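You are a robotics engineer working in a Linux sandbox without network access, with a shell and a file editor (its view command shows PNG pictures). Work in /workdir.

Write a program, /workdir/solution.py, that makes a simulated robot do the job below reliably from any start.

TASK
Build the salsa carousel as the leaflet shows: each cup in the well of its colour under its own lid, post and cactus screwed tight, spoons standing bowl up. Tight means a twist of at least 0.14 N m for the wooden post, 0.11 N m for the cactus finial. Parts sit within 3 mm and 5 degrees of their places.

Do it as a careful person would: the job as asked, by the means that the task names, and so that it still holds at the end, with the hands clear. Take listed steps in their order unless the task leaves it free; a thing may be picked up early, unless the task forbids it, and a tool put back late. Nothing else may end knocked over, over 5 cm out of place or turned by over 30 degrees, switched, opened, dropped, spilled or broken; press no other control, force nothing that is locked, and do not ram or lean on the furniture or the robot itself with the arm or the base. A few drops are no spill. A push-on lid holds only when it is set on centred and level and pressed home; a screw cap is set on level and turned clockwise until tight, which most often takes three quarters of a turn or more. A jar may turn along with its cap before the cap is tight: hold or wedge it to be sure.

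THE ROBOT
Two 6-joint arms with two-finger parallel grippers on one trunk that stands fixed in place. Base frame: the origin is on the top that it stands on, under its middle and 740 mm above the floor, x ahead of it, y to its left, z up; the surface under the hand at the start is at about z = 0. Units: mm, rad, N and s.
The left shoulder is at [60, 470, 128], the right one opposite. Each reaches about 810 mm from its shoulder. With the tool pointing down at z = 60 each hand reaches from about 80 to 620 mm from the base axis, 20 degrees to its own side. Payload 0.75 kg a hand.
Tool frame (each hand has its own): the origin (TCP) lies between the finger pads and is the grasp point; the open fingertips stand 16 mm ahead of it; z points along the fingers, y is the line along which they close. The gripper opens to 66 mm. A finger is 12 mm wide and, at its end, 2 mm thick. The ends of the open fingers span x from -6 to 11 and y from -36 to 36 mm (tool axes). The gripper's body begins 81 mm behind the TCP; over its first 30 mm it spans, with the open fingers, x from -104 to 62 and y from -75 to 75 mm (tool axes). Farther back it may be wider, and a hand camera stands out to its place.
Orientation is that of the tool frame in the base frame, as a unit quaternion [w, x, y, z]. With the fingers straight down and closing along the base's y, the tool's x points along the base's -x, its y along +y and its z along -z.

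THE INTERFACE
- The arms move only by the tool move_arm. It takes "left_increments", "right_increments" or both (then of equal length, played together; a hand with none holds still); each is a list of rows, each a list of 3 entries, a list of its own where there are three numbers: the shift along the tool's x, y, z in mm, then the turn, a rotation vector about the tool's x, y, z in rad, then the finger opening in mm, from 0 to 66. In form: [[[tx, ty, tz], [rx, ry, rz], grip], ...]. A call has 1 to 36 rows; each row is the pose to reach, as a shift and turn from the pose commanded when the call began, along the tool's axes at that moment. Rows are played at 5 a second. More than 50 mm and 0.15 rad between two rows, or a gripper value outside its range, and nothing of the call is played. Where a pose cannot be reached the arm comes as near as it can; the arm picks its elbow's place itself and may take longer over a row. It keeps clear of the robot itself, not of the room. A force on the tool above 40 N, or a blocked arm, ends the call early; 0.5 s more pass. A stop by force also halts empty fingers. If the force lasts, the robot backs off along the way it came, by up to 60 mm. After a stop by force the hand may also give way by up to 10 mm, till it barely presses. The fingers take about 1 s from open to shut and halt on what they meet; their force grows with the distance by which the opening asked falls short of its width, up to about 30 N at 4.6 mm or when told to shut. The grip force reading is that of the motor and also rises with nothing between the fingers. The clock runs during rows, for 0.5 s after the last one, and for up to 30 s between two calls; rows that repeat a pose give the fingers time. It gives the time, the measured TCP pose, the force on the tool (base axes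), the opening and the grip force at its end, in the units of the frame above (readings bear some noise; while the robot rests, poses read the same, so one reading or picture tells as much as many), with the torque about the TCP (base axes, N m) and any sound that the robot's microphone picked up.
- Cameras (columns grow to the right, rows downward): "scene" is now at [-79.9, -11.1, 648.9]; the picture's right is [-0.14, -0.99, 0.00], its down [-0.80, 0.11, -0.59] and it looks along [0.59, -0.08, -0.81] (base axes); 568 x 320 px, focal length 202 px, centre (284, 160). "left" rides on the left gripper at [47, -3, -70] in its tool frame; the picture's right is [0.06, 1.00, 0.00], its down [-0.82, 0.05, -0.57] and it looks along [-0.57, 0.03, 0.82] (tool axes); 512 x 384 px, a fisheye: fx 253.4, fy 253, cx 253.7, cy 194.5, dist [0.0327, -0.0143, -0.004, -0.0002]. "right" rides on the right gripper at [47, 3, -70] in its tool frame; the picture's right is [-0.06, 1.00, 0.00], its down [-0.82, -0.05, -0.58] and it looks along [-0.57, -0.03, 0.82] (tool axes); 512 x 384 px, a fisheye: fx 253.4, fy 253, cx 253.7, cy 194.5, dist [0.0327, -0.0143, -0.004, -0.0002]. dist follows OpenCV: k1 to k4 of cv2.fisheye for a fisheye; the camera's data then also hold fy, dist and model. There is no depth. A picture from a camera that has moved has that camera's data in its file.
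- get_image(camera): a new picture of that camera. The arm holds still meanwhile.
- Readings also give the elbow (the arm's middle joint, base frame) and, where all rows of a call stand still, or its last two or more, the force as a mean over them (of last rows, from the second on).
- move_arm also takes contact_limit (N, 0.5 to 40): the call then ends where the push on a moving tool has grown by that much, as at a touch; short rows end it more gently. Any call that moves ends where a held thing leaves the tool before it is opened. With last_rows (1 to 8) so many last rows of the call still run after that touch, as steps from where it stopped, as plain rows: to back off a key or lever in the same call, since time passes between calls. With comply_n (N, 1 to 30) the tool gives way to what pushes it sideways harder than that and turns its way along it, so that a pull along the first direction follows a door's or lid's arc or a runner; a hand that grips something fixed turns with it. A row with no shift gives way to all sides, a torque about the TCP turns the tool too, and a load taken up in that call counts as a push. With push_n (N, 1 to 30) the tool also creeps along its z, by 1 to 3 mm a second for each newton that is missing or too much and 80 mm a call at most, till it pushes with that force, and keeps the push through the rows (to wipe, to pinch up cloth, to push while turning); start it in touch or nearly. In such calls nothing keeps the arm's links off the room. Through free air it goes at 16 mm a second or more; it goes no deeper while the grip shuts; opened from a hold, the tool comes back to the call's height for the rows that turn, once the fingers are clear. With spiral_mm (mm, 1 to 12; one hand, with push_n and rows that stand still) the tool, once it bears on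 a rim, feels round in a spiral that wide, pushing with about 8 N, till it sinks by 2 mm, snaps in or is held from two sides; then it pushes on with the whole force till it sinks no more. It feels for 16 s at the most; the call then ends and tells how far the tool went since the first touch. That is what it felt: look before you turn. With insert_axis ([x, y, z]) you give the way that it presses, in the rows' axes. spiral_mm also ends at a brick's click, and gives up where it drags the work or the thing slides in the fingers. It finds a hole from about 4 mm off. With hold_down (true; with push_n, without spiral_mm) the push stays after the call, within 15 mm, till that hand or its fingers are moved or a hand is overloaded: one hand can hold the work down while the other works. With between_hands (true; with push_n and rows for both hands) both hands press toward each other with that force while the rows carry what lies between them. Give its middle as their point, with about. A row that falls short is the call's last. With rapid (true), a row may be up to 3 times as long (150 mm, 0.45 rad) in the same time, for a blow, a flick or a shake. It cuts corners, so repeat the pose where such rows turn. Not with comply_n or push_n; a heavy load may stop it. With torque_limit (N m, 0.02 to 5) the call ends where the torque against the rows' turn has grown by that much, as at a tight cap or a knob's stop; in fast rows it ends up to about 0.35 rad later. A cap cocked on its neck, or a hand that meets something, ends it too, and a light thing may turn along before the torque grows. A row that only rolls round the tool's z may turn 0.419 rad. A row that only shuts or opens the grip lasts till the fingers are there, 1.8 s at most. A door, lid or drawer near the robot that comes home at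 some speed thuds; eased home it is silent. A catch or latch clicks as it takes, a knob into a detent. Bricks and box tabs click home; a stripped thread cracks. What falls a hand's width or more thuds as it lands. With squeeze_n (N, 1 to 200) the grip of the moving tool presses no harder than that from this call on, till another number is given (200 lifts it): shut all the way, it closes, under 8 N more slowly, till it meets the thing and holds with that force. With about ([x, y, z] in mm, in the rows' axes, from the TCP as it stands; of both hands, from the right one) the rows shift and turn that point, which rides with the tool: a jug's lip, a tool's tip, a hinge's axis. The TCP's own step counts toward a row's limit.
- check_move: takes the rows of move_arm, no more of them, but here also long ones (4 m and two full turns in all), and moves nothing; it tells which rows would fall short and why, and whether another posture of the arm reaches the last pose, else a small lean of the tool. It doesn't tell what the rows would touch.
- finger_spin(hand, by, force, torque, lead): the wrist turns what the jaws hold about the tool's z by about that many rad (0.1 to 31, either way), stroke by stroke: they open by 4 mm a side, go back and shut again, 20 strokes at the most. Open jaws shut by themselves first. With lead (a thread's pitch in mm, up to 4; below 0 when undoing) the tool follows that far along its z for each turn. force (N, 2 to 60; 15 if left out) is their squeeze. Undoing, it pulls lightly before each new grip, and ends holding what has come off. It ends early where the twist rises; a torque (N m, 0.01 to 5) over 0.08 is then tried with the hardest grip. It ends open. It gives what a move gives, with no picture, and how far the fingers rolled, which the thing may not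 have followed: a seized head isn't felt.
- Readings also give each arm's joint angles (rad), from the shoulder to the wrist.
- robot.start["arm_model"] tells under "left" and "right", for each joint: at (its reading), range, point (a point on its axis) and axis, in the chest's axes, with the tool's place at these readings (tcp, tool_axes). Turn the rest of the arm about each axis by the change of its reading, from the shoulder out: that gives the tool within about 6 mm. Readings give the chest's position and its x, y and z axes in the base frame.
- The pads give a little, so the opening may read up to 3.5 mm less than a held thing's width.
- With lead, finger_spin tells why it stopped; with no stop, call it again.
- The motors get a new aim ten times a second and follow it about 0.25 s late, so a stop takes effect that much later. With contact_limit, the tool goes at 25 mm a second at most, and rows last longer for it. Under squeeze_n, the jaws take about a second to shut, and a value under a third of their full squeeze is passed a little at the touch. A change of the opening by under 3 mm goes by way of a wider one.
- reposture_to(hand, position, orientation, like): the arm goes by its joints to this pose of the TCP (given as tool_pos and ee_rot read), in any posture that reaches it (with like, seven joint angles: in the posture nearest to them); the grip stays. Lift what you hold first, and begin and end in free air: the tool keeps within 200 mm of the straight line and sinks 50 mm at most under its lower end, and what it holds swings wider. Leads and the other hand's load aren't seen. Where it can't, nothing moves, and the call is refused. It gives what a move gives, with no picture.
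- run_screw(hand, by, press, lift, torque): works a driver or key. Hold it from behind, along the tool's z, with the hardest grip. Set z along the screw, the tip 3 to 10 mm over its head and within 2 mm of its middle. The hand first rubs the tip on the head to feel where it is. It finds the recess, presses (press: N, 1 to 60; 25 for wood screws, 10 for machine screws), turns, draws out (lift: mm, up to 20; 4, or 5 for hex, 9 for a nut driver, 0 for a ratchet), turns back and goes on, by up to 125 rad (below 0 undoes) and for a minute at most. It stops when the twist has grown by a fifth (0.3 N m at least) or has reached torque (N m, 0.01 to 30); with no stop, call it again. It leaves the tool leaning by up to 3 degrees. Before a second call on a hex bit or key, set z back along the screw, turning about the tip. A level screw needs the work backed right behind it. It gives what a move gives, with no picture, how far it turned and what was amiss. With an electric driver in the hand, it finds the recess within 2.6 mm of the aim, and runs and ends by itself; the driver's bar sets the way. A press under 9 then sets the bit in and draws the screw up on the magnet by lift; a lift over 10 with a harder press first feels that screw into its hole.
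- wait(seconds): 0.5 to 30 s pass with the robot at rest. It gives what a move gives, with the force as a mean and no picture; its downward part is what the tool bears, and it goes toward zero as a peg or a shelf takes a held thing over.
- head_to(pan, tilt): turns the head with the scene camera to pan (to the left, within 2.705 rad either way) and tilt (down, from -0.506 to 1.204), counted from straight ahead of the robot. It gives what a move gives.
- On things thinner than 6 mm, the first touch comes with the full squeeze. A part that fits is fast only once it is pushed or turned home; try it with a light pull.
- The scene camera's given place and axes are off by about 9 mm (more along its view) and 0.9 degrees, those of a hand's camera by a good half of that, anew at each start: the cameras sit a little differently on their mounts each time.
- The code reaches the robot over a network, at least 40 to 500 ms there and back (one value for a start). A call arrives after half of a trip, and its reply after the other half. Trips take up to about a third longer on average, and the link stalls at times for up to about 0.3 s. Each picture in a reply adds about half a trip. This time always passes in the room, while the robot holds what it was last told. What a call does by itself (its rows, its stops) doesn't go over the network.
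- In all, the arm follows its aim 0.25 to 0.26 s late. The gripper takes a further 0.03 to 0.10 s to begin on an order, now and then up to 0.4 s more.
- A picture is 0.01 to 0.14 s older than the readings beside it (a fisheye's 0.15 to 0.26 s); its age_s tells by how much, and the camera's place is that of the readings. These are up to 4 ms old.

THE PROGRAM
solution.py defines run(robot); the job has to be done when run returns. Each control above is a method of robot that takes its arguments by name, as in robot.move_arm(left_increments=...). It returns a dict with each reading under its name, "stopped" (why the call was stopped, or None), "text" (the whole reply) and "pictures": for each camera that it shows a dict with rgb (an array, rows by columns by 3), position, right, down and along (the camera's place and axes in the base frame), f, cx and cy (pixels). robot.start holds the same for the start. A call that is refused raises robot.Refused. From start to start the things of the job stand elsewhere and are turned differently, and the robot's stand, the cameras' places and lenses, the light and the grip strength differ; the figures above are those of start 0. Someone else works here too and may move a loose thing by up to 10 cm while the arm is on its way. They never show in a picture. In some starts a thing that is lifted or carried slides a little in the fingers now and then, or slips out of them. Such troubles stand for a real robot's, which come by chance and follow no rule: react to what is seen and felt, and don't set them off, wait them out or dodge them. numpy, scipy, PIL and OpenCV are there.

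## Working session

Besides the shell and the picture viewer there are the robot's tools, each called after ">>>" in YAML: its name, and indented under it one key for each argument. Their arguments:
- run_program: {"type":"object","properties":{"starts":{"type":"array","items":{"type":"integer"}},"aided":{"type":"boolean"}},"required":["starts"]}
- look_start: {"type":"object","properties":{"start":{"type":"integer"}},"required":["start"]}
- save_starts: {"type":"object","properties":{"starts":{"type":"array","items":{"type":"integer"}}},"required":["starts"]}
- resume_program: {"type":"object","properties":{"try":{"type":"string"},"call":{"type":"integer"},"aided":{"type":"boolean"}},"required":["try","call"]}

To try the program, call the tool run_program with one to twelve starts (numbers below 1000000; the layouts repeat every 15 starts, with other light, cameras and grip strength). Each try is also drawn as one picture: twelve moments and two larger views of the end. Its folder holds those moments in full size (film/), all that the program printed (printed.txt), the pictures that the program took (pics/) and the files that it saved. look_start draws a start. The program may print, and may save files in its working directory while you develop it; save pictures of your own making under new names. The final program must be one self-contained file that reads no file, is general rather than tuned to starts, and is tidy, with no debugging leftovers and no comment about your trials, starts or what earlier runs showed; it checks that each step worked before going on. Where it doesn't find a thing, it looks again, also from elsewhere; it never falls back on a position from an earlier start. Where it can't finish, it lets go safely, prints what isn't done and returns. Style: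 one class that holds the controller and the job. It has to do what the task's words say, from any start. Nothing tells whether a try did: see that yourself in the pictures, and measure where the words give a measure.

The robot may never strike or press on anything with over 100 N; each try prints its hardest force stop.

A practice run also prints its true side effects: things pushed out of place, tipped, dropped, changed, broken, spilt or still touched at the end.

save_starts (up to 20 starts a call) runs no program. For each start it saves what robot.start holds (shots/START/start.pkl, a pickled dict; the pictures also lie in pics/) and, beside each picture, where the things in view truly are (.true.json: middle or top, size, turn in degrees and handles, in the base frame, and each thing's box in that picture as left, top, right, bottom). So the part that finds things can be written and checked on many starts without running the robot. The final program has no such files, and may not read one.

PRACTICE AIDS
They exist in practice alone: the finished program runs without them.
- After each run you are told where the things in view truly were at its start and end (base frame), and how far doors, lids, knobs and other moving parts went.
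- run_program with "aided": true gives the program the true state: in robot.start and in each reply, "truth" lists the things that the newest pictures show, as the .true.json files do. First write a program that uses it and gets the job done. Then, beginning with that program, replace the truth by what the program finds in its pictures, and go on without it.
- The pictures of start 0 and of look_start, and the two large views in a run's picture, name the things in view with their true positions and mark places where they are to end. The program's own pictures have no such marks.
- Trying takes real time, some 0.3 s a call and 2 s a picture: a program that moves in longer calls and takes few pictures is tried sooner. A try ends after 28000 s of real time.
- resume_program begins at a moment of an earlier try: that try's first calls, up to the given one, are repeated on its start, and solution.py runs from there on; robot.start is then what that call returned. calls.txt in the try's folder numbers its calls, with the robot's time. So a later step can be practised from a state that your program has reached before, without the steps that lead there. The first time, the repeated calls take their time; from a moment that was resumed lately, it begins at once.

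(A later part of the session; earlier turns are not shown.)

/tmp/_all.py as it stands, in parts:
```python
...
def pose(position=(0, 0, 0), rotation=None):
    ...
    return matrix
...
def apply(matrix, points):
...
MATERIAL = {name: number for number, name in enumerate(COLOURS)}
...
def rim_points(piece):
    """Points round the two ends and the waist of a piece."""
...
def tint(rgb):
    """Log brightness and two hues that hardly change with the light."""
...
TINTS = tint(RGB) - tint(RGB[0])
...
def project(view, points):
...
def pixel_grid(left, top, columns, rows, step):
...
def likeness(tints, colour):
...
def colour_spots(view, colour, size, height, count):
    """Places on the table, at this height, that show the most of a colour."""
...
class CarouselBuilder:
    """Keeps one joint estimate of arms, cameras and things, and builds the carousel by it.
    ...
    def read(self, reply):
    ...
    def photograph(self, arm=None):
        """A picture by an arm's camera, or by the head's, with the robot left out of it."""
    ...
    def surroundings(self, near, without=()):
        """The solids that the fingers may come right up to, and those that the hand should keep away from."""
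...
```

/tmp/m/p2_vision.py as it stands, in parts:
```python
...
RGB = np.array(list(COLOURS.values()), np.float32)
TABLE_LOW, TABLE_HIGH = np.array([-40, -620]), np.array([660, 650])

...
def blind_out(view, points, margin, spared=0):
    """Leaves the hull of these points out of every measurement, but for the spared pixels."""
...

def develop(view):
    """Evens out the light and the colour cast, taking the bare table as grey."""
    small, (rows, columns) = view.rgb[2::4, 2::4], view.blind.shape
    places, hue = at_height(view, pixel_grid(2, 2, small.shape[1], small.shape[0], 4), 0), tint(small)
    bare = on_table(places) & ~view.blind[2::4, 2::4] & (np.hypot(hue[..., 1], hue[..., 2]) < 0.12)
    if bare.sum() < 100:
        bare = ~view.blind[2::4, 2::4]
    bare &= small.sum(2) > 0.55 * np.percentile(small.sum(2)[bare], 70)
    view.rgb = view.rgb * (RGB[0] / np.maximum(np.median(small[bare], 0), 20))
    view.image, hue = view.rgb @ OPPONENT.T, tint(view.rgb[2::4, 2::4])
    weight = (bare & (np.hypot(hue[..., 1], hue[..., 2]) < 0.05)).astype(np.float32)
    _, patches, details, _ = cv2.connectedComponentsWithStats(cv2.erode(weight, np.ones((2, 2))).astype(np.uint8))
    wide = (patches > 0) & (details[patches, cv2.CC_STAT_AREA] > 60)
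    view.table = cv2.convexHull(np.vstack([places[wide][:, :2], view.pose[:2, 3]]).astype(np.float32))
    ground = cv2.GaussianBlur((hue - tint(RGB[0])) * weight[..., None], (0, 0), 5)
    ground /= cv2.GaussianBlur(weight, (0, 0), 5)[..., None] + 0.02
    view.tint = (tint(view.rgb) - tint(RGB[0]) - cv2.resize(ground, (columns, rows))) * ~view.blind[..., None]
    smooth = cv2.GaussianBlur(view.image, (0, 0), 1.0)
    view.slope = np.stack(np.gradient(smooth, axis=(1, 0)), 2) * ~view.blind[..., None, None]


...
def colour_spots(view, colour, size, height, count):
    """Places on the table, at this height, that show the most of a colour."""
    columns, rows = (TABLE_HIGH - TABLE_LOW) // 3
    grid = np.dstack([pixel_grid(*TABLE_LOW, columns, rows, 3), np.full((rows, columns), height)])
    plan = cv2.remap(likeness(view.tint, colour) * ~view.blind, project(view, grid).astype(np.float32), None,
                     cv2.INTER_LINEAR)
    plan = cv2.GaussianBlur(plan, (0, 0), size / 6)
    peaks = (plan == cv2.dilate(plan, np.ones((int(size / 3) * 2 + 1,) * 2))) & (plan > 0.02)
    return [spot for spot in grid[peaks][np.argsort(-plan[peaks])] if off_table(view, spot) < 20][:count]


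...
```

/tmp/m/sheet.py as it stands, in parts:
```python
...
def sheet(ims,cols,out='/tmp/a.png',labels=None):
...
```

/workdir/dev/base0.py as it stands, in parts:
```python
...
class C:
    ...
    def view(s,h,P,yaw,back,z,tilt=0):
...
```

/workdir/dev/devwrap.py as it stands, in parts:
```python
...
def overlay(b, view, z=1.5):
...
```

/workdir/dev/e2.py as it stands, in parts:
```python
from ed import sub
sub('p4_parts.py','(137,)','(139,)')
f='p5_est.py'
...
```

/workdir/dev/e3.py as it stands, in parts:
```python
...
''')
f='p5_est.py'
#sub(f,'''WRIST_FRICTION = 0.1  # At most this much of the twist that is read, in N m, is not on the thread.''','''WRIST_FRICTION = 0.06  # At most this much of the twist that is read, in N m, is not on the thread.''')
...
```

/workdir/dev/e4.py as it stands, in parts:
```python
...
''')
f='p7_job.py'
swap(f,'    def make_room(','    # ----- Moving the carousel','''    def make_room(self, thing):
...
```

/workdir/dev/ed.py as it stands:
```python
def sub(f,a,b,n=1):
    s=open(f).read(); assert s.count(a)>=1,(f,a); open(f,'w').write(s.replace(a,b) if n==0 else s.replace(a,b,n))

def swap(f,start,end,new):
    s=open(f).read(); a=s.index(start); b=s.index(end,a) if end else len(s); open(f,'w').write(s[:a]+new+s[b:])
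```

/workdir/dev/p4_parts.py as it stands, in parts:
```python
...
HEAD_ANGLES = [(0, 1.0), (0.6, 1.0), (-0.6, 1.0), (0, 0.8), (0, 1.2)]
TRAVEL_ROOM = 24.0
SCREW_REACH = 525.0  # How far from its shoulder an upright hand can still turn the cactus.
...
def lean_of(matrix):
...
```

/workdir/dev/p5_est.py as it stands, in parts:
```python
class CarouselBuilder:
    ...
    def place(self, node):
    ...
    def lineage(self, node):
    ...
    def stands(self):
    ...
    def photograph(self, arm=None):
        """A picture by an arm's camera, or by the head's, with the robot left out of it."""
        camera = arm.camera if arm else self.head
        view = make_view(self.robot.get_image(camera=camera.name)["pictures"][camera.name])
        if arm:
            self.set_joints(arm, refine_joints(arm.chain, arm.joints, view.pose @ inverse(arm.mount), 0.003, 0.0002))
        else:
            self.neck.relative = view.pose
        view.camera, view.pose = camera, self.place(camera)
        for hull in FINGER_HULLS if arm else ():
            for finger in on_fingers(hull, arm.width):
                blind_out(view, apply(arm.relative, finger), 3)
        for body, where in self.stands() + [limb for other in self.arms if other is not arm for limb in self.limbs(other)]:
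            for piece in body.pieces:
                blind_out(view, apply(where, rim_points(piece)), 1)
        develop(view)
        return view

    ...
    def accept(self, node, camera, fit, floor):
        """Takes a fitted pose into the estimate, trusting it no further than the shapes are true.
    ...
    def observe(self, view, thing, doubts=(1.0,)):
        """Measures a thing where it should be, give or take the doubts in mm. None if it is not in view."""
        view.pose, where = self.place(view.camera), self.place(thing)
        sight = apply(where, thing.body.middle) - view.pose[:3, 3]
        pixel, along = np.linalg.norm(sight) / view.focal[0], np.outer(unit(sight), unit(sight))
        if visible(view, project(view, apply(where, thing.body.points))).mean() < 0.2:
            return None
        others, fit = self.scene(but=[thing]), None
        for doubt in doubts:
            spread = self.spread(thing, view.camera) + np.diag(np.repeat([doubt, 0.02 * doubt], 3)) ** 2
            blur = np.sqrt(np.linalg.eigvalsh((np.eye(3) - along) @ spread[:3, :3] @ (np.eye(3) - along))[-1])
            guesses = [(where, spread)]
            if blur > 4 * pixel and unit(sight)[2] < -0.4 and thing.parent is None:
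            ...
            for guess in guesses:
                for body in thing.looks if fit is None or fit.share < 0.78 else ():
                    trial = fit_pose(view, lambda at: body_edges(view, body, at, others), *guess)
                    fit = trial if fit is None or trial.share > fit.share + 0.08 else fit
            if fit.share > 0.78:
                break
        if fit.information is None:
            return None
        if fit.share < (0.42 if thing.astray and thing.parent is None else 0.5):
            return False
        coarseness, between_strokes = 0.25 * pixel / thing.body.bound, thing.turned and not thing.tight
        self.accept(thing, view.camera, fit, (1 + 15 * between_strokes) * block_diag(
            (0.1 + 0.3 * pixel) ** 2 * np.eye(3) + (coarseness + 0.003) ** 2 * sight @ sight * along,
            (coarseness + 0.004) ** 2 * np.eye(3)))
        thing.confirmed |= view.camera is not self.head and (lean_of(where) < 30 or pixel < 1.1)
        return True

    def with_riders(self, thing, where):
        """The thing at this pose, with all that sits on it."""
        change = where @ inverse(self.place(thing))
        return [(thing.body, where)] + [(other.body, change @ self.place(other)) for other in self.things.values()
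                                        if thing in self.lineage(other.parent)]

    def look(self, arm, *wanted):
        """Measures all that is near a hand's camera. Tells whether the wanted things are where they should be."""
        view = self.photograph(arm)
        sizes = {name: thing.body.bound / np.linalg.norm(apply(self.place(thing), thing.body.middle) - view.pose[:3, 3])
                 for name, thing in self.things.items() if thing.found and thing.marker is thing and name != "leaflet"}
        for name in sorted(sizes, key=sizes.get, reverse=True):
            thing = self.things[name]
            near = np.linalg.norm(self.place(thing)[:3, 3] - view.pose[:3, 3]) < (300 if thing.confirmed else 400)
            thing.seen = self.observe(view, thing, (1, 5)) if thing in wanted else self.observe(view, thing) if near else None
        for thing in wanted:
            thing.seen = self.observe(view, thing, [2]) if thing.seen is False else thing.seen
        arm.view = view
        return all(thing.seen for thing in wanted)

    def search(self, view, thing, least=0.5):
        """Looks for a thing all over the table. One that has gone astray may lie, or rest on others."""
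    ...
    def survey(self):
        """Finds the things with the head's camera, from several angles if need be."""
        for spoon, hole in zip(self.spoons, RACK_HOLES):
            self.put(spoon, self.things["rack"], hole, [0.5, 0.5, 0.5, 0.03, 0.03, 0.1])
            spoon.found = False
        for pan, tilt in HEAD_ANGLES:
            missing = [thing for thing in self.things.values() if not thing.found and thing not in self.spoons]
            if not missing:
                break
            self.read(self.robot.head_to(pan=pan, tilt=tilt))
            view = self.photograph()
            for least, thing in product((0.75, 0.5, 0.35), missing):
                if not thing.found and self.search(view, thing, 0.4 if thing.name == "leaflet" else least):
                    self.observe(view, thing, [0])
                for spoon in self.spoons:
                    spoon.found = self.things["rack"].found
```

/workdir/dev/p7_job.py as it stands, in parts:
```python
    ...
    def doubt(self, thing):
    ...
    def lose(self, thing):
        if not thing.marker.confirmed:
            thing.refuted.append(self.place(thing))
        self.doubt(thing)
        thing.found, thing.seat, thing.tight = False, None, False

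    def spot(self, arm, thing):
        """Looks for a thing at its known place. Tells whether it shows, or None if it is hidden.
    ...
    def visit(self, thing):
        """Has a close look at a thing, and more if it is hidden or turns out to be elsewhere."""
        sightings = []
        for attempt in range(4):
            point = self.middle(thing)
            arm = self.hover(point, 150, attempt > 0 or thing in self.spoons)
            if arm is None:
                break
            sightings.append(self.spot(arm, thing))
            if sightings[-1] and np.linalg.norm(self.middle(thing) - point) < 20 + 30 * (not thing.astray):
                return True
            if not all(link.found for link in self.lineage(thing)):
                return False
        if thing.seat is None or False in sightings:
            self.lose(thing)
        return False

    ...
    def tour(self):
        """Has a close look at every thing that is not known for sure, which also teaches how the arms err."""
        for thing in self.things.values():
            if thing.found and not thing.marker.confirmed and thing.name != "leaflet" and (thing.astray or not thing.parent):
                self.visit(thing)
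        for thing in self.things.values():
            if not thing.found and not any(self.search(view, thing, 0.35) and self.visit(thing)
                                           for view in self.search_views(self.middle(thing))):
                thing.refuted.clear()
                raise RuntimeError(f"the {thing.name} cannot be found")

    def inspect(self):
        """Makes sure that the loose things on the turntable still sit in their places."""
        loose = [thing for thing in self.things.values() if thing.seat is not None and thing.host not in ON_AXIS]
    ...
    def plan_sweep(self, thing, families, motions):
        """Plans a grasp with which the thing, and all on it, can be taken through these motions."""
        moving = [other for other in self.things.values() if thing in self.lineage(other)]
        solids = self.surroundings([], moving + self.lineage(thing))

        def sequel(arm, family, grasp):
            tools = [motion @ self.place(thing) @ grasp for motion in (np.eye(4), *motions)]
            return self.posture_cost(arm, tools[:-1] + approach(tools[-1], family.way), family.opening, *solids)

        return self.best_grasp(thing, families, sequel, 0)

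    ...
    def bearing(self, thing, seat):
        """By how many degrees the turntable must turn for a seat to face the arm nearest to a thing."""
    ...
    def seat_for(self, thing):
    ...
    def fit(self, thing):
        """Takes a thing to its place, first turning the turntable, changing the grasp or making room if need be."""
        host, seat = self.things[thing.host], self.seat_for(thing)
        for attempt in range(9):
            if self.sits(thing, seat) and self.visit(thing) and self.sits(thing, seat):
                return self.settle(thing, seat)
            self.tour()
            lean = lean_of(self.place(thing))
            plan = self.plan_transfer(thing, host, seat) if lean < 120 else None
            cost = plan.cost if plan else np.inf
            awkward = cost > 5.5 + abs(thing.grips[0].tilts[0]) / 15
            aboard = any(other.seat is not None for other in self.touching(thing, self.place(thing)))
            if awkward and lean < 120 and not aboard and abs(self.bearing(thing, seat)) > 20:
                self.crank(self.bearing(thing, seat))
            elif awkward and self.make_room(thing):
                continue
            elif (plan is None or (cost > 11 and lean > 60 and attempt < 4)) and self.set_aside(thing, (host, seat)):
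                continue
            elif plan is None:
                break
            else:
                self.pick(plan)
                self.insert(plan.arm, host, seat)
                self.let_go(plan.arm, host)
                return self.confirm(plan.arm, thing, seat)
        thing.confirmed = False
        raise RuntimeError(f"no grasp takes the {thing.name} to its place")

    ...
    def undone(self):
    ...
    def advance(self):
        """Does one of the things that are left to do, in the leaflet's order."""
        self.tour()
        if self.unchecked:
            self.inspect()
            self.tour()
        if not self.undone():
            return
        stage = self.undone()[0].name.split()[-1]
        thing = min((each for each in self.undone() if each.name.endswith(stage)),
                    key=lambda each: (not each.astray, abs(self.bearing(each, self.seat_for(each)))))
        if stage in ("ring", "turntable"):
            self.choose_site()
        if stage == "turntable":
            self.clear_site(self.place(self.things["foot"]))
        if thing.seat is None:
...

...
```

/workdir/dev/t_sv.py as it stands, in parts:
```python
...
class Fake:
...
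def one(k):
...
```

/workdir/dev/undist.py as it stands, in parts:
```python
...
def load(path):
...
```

```bash
cd /workdir/dev; rm -rf bak2; mkdir bak2; cp p*.py bak2/; cat > _e.py <<'EOF'
from ed import *
sub('p2_vision.py','''def develop(view):
    """Evens out the light and the colour cast, taking the bare table as grey."""''','''def develop(view, landmarks=()):
    """Evens out the light and the colour cast, taking the bare table as grey. The landmarks stand on the table."""''')
sub('p2_vision.py','np.vstack([places[wide][:, :2], view.pose[:2, 3]])','np.vstack([places[wide], view.pose[:3, 3], *landmarks])[:, :2]')
sub('p5_est.py','''                blind_out(view, apply(where, rim_points(piece)), 1)
        develop(view)
''','''                blind_out(view, apply(where, rim_points(piece)), 1)
        develop(view, [where[:3, 3] for _, where in self.stands()])
''')
sub('p5_est.py','''self.search(view, thing, 0.4 if thing.name == "leaflet" else least):''','''self.search(view, thing, min(least, POOR_MATCHES.get(thing.name, 1))):''')
sub('p4_parts.py','''TRAVEL_ROOM =''','''POOR_MATCHES = {"leaflet": 0.4, "rack": 0.6}  # Their templates are rough, so these scores are good enough.
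TRAVEL_ROOM =''')
swap('p5_est.py','''        if fit.share < (0.42 if thing.astray''','''    def with_riders''','''        if fit.share >= (0.42 if thing.astray and thing.parent is None else 0.5):
            coarseness, between_strokes = 0.25 * pixel / thing.body.bound, thing.turned and not thing.tight
            self.accept(thing, view.camera, fit, (1 + 15 * between_strokes) * block_diag(
                (0.1 + 0.3 * pixel) ** 2 * np.eye(3) + (coarseness + 0.003) ** 2 * sight @ sight * along,
                (coarseness + 0.004) ** 2 * np.eye(3)))
        elif not any(rider.seen and rider.confirmed for rider in self.riders(thing)):
            return False
        thing.confirmed |= view.camera is not self.head and (lean_of(where) < 30 or pixel < 1.1)
        return True

    def riders(self, thing):
        return [other for other in self.things.values() if thing in self.lineage(other.parent)]

''')
sub('p5_est.py','''        return [(thing.body, where)] + [(other.body, change @ self.place(other)) for other in self.things.values()
                                        if thing in self.lineage(other.parent)]
''','''        return [(each.body, change @ self.place(each)) for each in (thing, *self.riders(thing))]
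''')
sub('p5_est.py','''        """Measures a thing where it should be, give or take the doubts in mm. None if it is not in view."""''','''        """Measures a thing where it should be, give or take the doubts in mm. None if it is not in view.

        A thing whose own edges show poorly still counts as there if what sits on it does.
        """''')
sub('p5_est.py','''        for name in sorted(sizes, key=sizes.get, reverse=True):
''','''        for thing in self.things.values():
            thing.seen = None
        for name in sorted(sizes, key=sizes.get, reverse=True):
''')
sub('p7_job.py','''        moving = [other for other in self.things.values() if thing in self.lineage(other)]
        solids = self.surroundings([], moving + self.lineage(thing))
''','''        solids = self.surroundings([], self.riders(thing) + self.lineage(thing))
''')
sub('p7_job.py','''            sightings.append(self.spot(arm, thing))
            target =''','''            trusting = self.setbacks > 1 and sightings[:2] == [True, True]
            sightings.append((self.look(arm, thing.marker) or None) if trusting else self.spot(arm, thing))
            target =''')
sub('p7_job.py','''        thing.confirmed = False
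        raise RuntimeError(f"no grasp takes''','''        self.doubt(thing)
        raise RuntimeError(f"no grasp takes''')
sub('p7_job.py','''                thing.refuted.clear()
''','''                thing.refuted.clear()
                for other in self.things.values():
                    if other.colour == thing.colour and other.parent is None and other is not thing:
                        other.found = False
''')
sub('p7_job.py','''        """Has a close look at every thing that is not known for sure, which also teaches how the arms err."""''','''        """Has a close look at every thing that is not known for sure, which also teaches how the arms err.

        If one is nowhere to be found, others of its colour may have been taken for it, and are looked for anew.
        """''')
sub('p7_job.py','''        thing = min((each for each in self.undone() if each.name.endswith(stage)),
                    key=lambda each: (not each.astray, abs(self.bearing(each, self.seat_for(each)))))
''','''        choices = sorted((each for each in self.undone() if each.name.endswith(stage)),
                         key=lambda each: (not each.astray, abs(self.bearing(each, self.seat_for(each)))))
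        thing = choices[self.setbacks // 3 % len(choices)]
''')
EOF
python3 _e.py; python3 t_sv.py 48 44 33
```

```text
48 3 22 ['turntable:MISSING', 'peg block:33', 'cactus:31', 'post:35', 'collar:31']
44 14 21 ['peg block:108']
33 3 19 []
```

```bash
cd /workdir/dev; cat > _e.py <<'EOF'
from ed import *
sub('p7_job.py','''                for other in self.things.values():
                    if other.colour == thing.colour and other.parent is None and other is not thing:
                        other.found = False
''','')
sub('p7_job.py','''        """Has a close look at every thing that is not known for sure, which also teaches how the arms err.

        If one is nowhere to be found, others of its colour may have been taken for it, and are looked for anew.
        """''','''        """Has a close look at every thing that is not known for sure, which also teaches how the arms err."""''')
EOF
python3 _e.py; cat > t_sv4.py <<'EOF'
from t_sv import *
b=CarouselBuilder(Fake(48)); b.read(b.robot.last); v=b.photograph()
print(v.table[:,0].round().tolist())
L=likeness(v.tint,'wood'); u=project(v,np.array([42,251,17.])).astype(int); print(u,v.tint[u[1]-12,u[0]],TINTS[MATERIAL['wood']],L[u[1]-12,u[0]])
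print(colour_spots(v,'wood',60,17,20))
cv2.imwrite('/tmp/a.png',cv2.resize(np.hstack([L*255,likeness(v.tint,'pine')*255]),None,fx=1.4,fy=1.4))
EOF
python3 t_sv4.py
```

```text
[[629.0, 613.0], [412.0, 626.0], [229.0, 629.0], [200.0, 628.0], [60.0, 470.0], [-39.0, 153.0], [-83.0, 0.0], [-39.0, -395.0], [172.0, -577.0], [200.0, -589.0], [289.0, -603.0], [604.0, -588.0], [628.0, -579.0], [628.0, -561.0], [628.0, -544.0], [628.0, -492.0], [629.0, 526.0]]
[193 244] [-0.09  0.18  0.23] [-0.08  0.19  0.25] 0.85790503
[array([ 386, -173,   17]), array([368, 427,  17]), array([476, -14,  17]), array([596, 139,  17]), array([ 611, -104,   17]), array([ 242, -197,   17]), array([ 194, -305,   17]), array([458, 118,  17])][ WARN:0@1.043] global loadsave.cpp:1063 imwrite_ Unsupported depth image for selected encoder is fallbacked to CV_8U.
```

View /tmp/a.png

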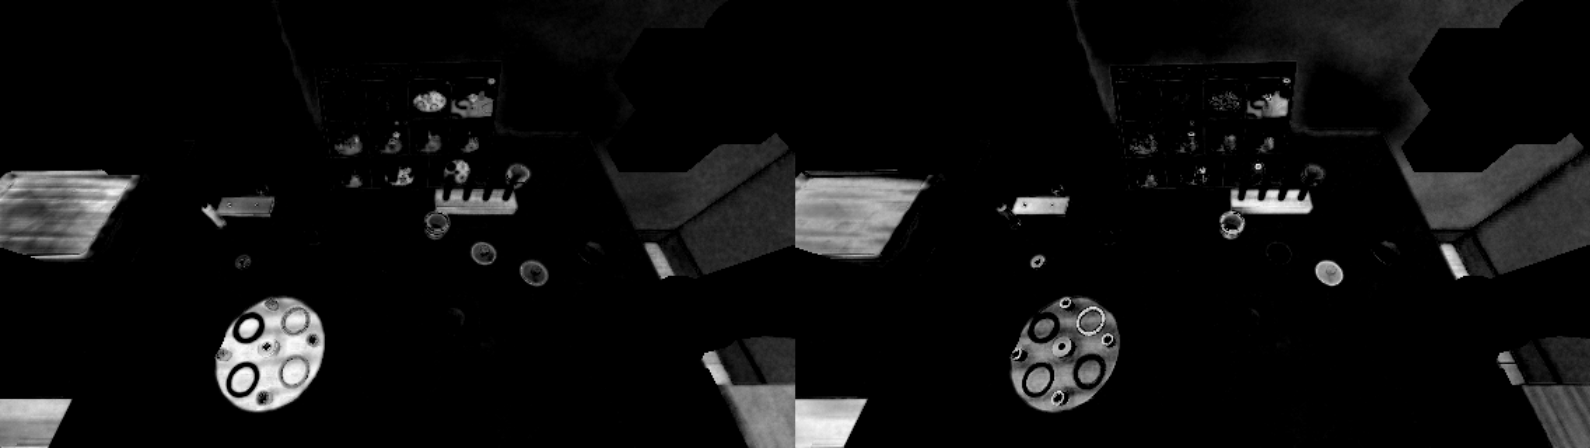

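```bash
cd /workdir/dev; cat > t_sv4.py <<'EOF'
from t_sv import *
ims=[]
for k in (48,33,44,1,37,73):
    b=CarouselBuilder(Fake(k)); b.read(b.robot.last); v=b.photograph()
    g=np.dstack([pixel_grid(-250,-750,500,750,2),np.zeros((750,500))]); im=cv2.remap(np.clip(v.rgb,0,255).astype(np.uint8),project(v,g).astype(np.float32),None,cv2.INTER_LINEAR)
    cv2.rectangle(im,((-120+250)//2,(-620+750)//2),((660+250)//2,(650+750)//2),(0,200,0),1); ims.append(im)
sheet(ims,3,'/tmp/a.png')
EOF
python3 t_sv4.py
```

```text
(no output)
```

View /tmp/a.png

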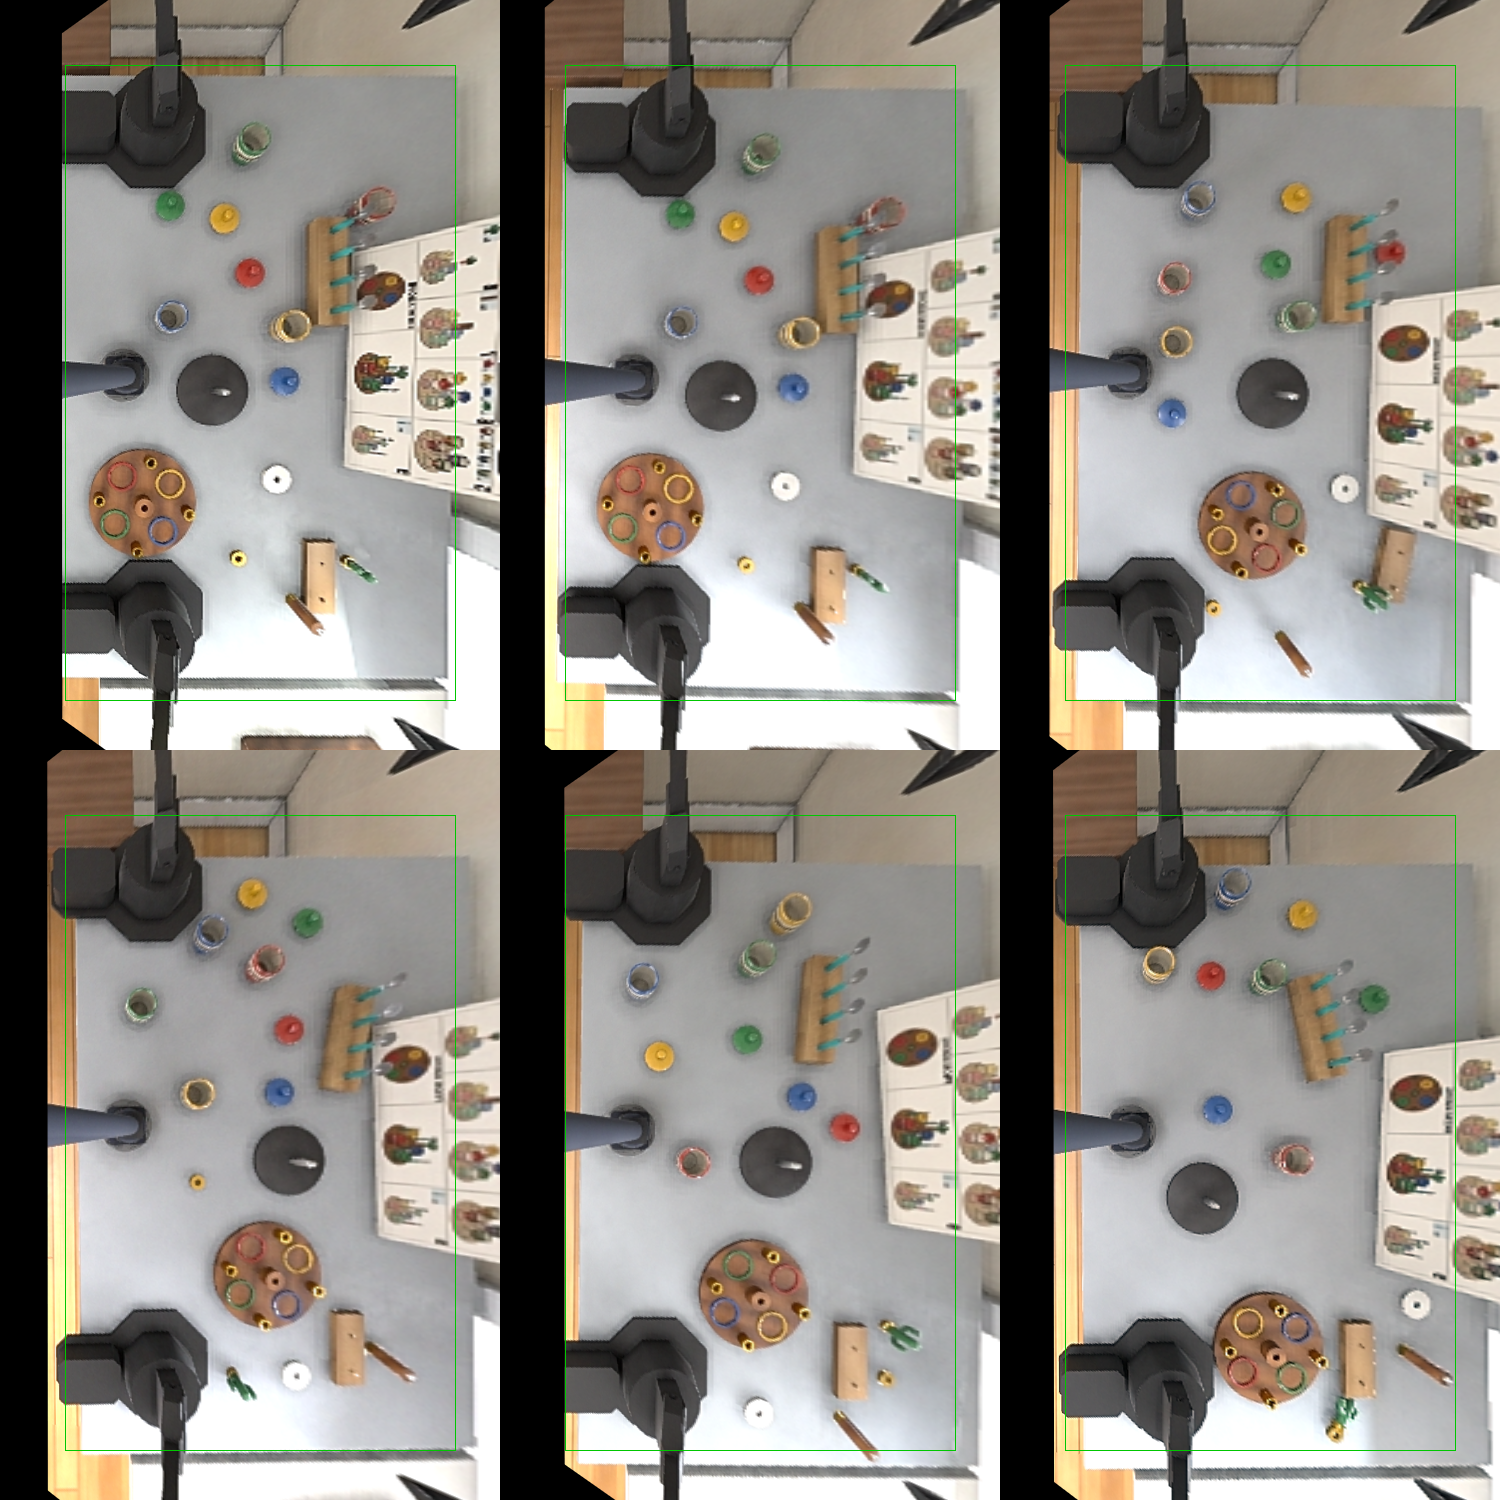

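```bash
cd /workdir/dev; cat > _e.py <<'EOF'
from ed import *
sub('p2_vision.py','''def develop(view, landmarks=()):
    """Evens out the light and the colour cast, taking the bare table as grey. The landmarks stand on the table."""''','''def develop(view):
    """Evens out the light and the colour cast, taking the bare table as grey."""''')
sub('p2_vision.py','np.vstack([places[wide], view.pose[:3, 3], *landmarks])[:, :2]','np.vstack([places[wide][:, :2], view.pose[:2, 3]])')
sub('p5_est.py','''develop(view, [where[:3, 3] for _, where in self.stands()])''','develop(view)')
sub('p2_vision.py','np.array([-40, -620]), np.array([660, 650])','np.array([-100, -620]), np.array([660, 670])')
sub('p2_vision.py','plan = cv2.GaussianBlur(plan, (0, 0), size / 6)','plan = cv2.GaussianBlur(plan, (0, 0), size / 6, borderType=cv2.BORDER_CONSTANT)')
sub('t_sv.py','e>28','e>38')
EOF
python3 _e.py; (python3 t_sv.py h0 > /tmp/sv0.txt 2>&1 &); python3 t_sv.py h1 > /tmp/sv1.txt 2>&1; sleep 20; cat /tmp/sv0.txt /tmp/sv1.txt | sort -n | grep -v "\[\]"; cat /tmp/sv0.txt /tmp/sv1.txt | wc -l
```

```text
4 4 19 ['blue cup:MISSING']
35 5 16 ['green cup:MISSING']
40 10 17 ['post:514L', 'ring:734']
41 11 14 ['post:13L']
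44 14 20 ['peg block:108']
32
```

```bash
cd /workdir/dev; cat > t_sv5.py <<'EOF'
from t_sv import *
ims=[]
for k in map(int,sys.argv[1:]):
    b=one(k); b.robot.n=0; v=b.photograph(); im=overlay(b,v,1.6); cv2.polylines(im,[(project(v,np.pad(v.table[:,0],((0,0),(0,1))))*1.6).astype(np.int32)],True,(0,160,0),1); ims.append(im)
    print({n:b.place(b.things[n])[:2,3].round().tolist() for n in('post','ring','peg block')})
sheet(ims,2,'/tmp/a.png')
EOF
python3 t_sv5.py 40 44 4 35
```

```text
40 10 16 ['post:514L', 'ring:734']
{'post': [-112.0, -142.0], 'ring': [255.0, 671.0], 'peg block': [436.0, 350.0]}
44 14 16 ['peg block:108']
{'post': [312.0, 527.0], 'ring': [436.0, 226.0], 'peg block': [528.0, 377.0]}
4 4 17 ['blue cup:MISSING']
{'post': [339.0, 402.0], 'ring': [273.0, 401.0], 'peg block': [446.0, 344.0]}
35 5 16 ['green cup:MISSING']
{'post': [452.0, 332.0], 'ring': [419.0, 334.0], 'peg block': [462.0, 465.0]}
```

View /tmp/a.png

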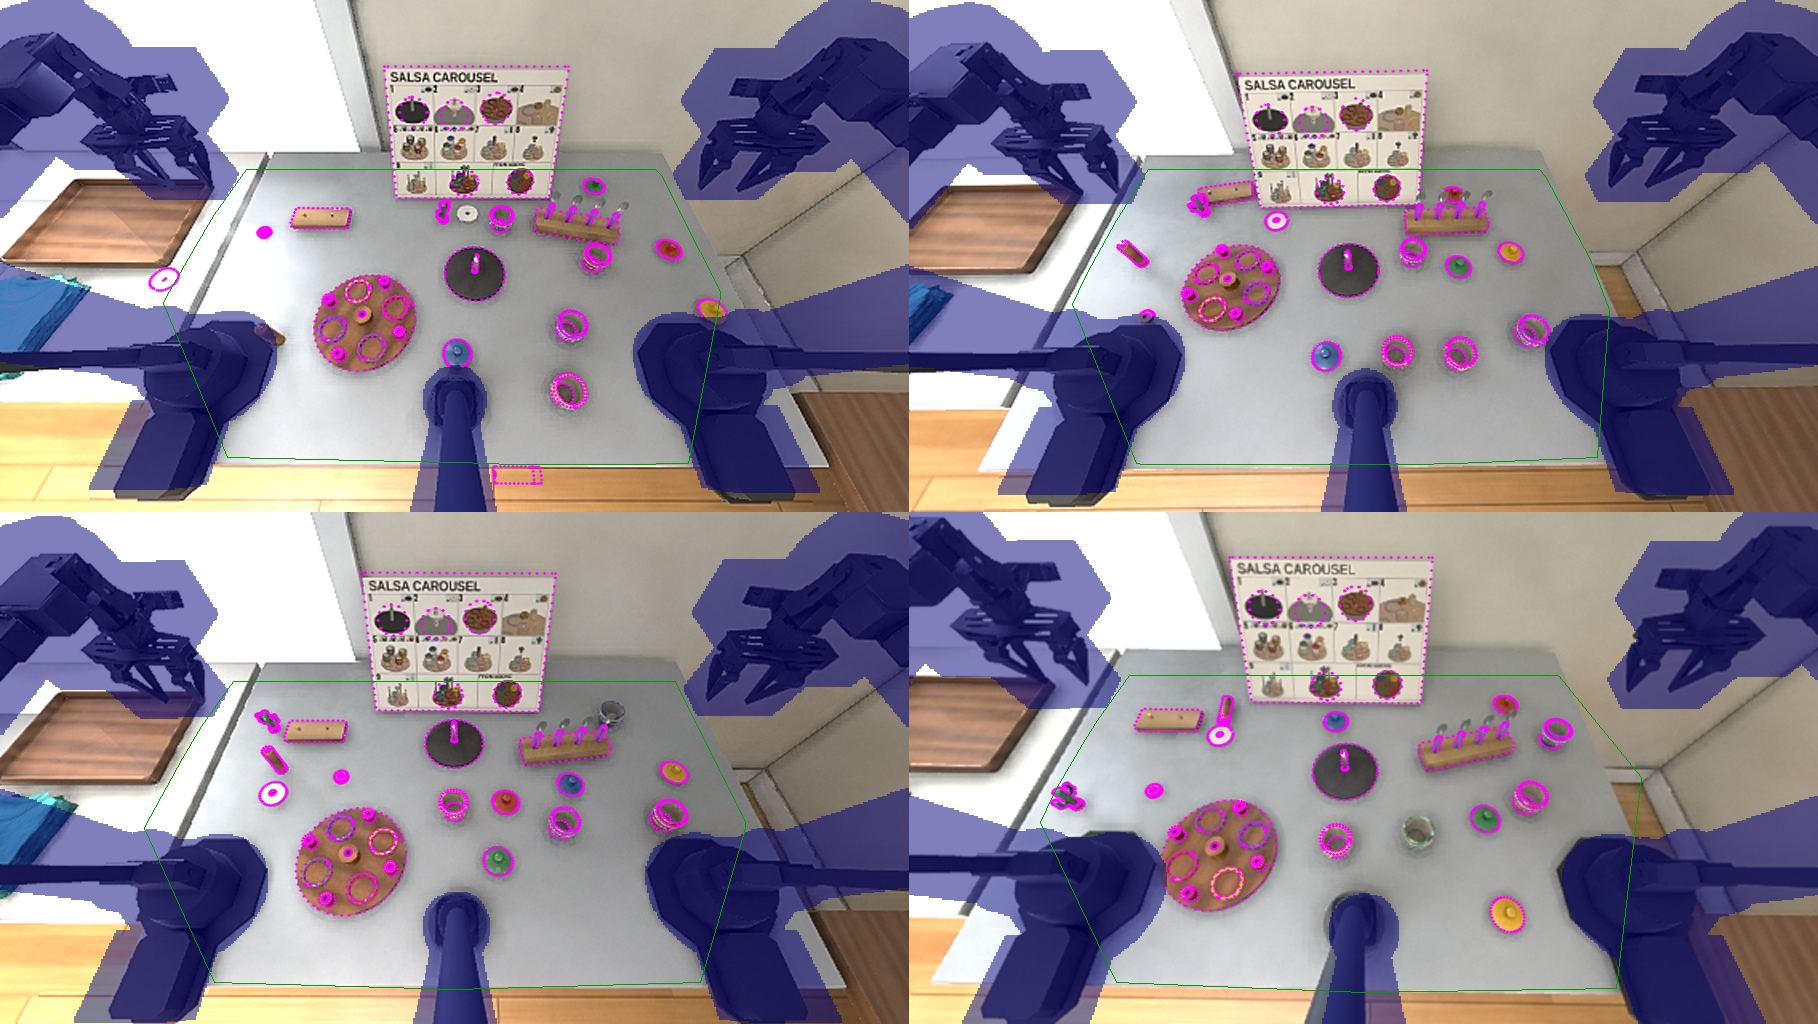

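```bash
cd /workdir/dev; cat > _e.py <<'EOF'
from ed import *
sub('p2_vision.py','np.array([-100, -620]), np.array([660, 670])','np.array([-60, -620]), np.array([660, 650])')
EOF
python3 _e.py; (python3 t_sv.py h0 > /tmp/sv0.txt 2>&1 &); python3 t_sv.py h1 > /tmp/sv1.txt 2>&1; sleep 20; cat /tmp/sv0.txt /tmp/sv1.txt | sort -n | grep -v "\[\]"; cat /tmp/sv0.txt /tmp/sv1.txt | wc -l; grep -h CHECKPOINT ../runs/018_start42/dev.txt | head -14; python3 - <<'EOF'
import pickle
L=pickle.load(open('/workdir/runs/018_start46/log.pkl','rb'))
for e in L:
    if e[0] in(266,) and e[1]=='move_arm':
        print([ [round(x) for x in r[0]] for r in e[2]['right_increments']])
    if e[0]==271 and e[1]=='get_image': print([t for t in (e[3]['truth']['things'] if isinstance(e[3]['truth'],dict) else e[3]['truth']) if 'green' in t['name']])
EOF
```

```text
4 4 16 ['blue cup:MISSING']
35 5 15 ['green cup:MISSING']
40 10 18 ['ring:680']
41 11 17 ['post:10L']
44 14 15 ['peg block:109']
32
[13] CHECKPOINT left 17 t 22.2 cpu 24 wall 80
[62] CHECKPOINT left 16 t 137.5 cpu 36 wall 196
[87] CHECKPOINT left 15 t 183.7 cpu 43 wall 250
[109] CHECKPOINT left 14 t 231.0 cpu 50 wall 303
[134] CHECKPOINT left 13 t 290.0 cpu 59 wall 370
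[154] CHECKPOINT left 12 t 327.7 cpu 69 wall 427
[174] CHECKPOINT left 11 t 363.4 cpu 77 wall 480
[194] CHECKPOINT left 10 t 404.6 cpu 87 wall 541
[216] CHECKPOINT left 9 t 451.9 cpu 95 wall 601
[236] CHECKPOINT left 8 t 495.2 cpu 103 wall 658
[256] CHECKPOINT left 7 t 538.4 cpu 113 wall 713
[276] CHECKPOINT left 6 t 580.5 cpu 122 wall 767
[405] CHECKPOINT left 5 t 916.3 cpu 162 wall 1252
[562] CHECKPOINT left 4 t 1348.3 cpu 213 wall 1908
[[-5, 2, -8], [-16, 5, -29], [-26, 6, -51], [-34, 6, -74], [-42, 4, -97], [-44, 2, -107], [-41, 7, -103], [-39, 16, -105], [-36, 32, -110], [-29, 54, -116], [-20, 81, -124], [-7, 109, -132], [7, 135, -140], [24, 161, -147], [43, 185, -155], [64, 208, -163], [87, 228, -171], [111, 247, -179], [137, 264, -186], [164, 279, -194], [193, 292, -201], [223, 302, -208], [253, 309, -215], [284, 314, -222], [315, 316, -228], [339, 316, -232], [356, 315, -236], [367, 314, -237], [370, 314, -238], [368, 313, -242], [372, 313, -233], [372, 313, -233], [372, 313, -233]]
[{'name': 'green salsa cup', 'centre': [297.0, 130.0, 55.0], 'size': [56.0, 55.0, 46.0], 'yaw': 95.0, 'tilt': 0, 'foot_top_z': [32.0, 78.0]}, {'name': 'green cup lid', 'centre': [380.0, -399.0, 14.0], 'size': [56.0, 56.0, 28.0], 'yaw': 172.0, 'tilt': 0, 'foot_top_z': [0.0, 28.0]}]
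```

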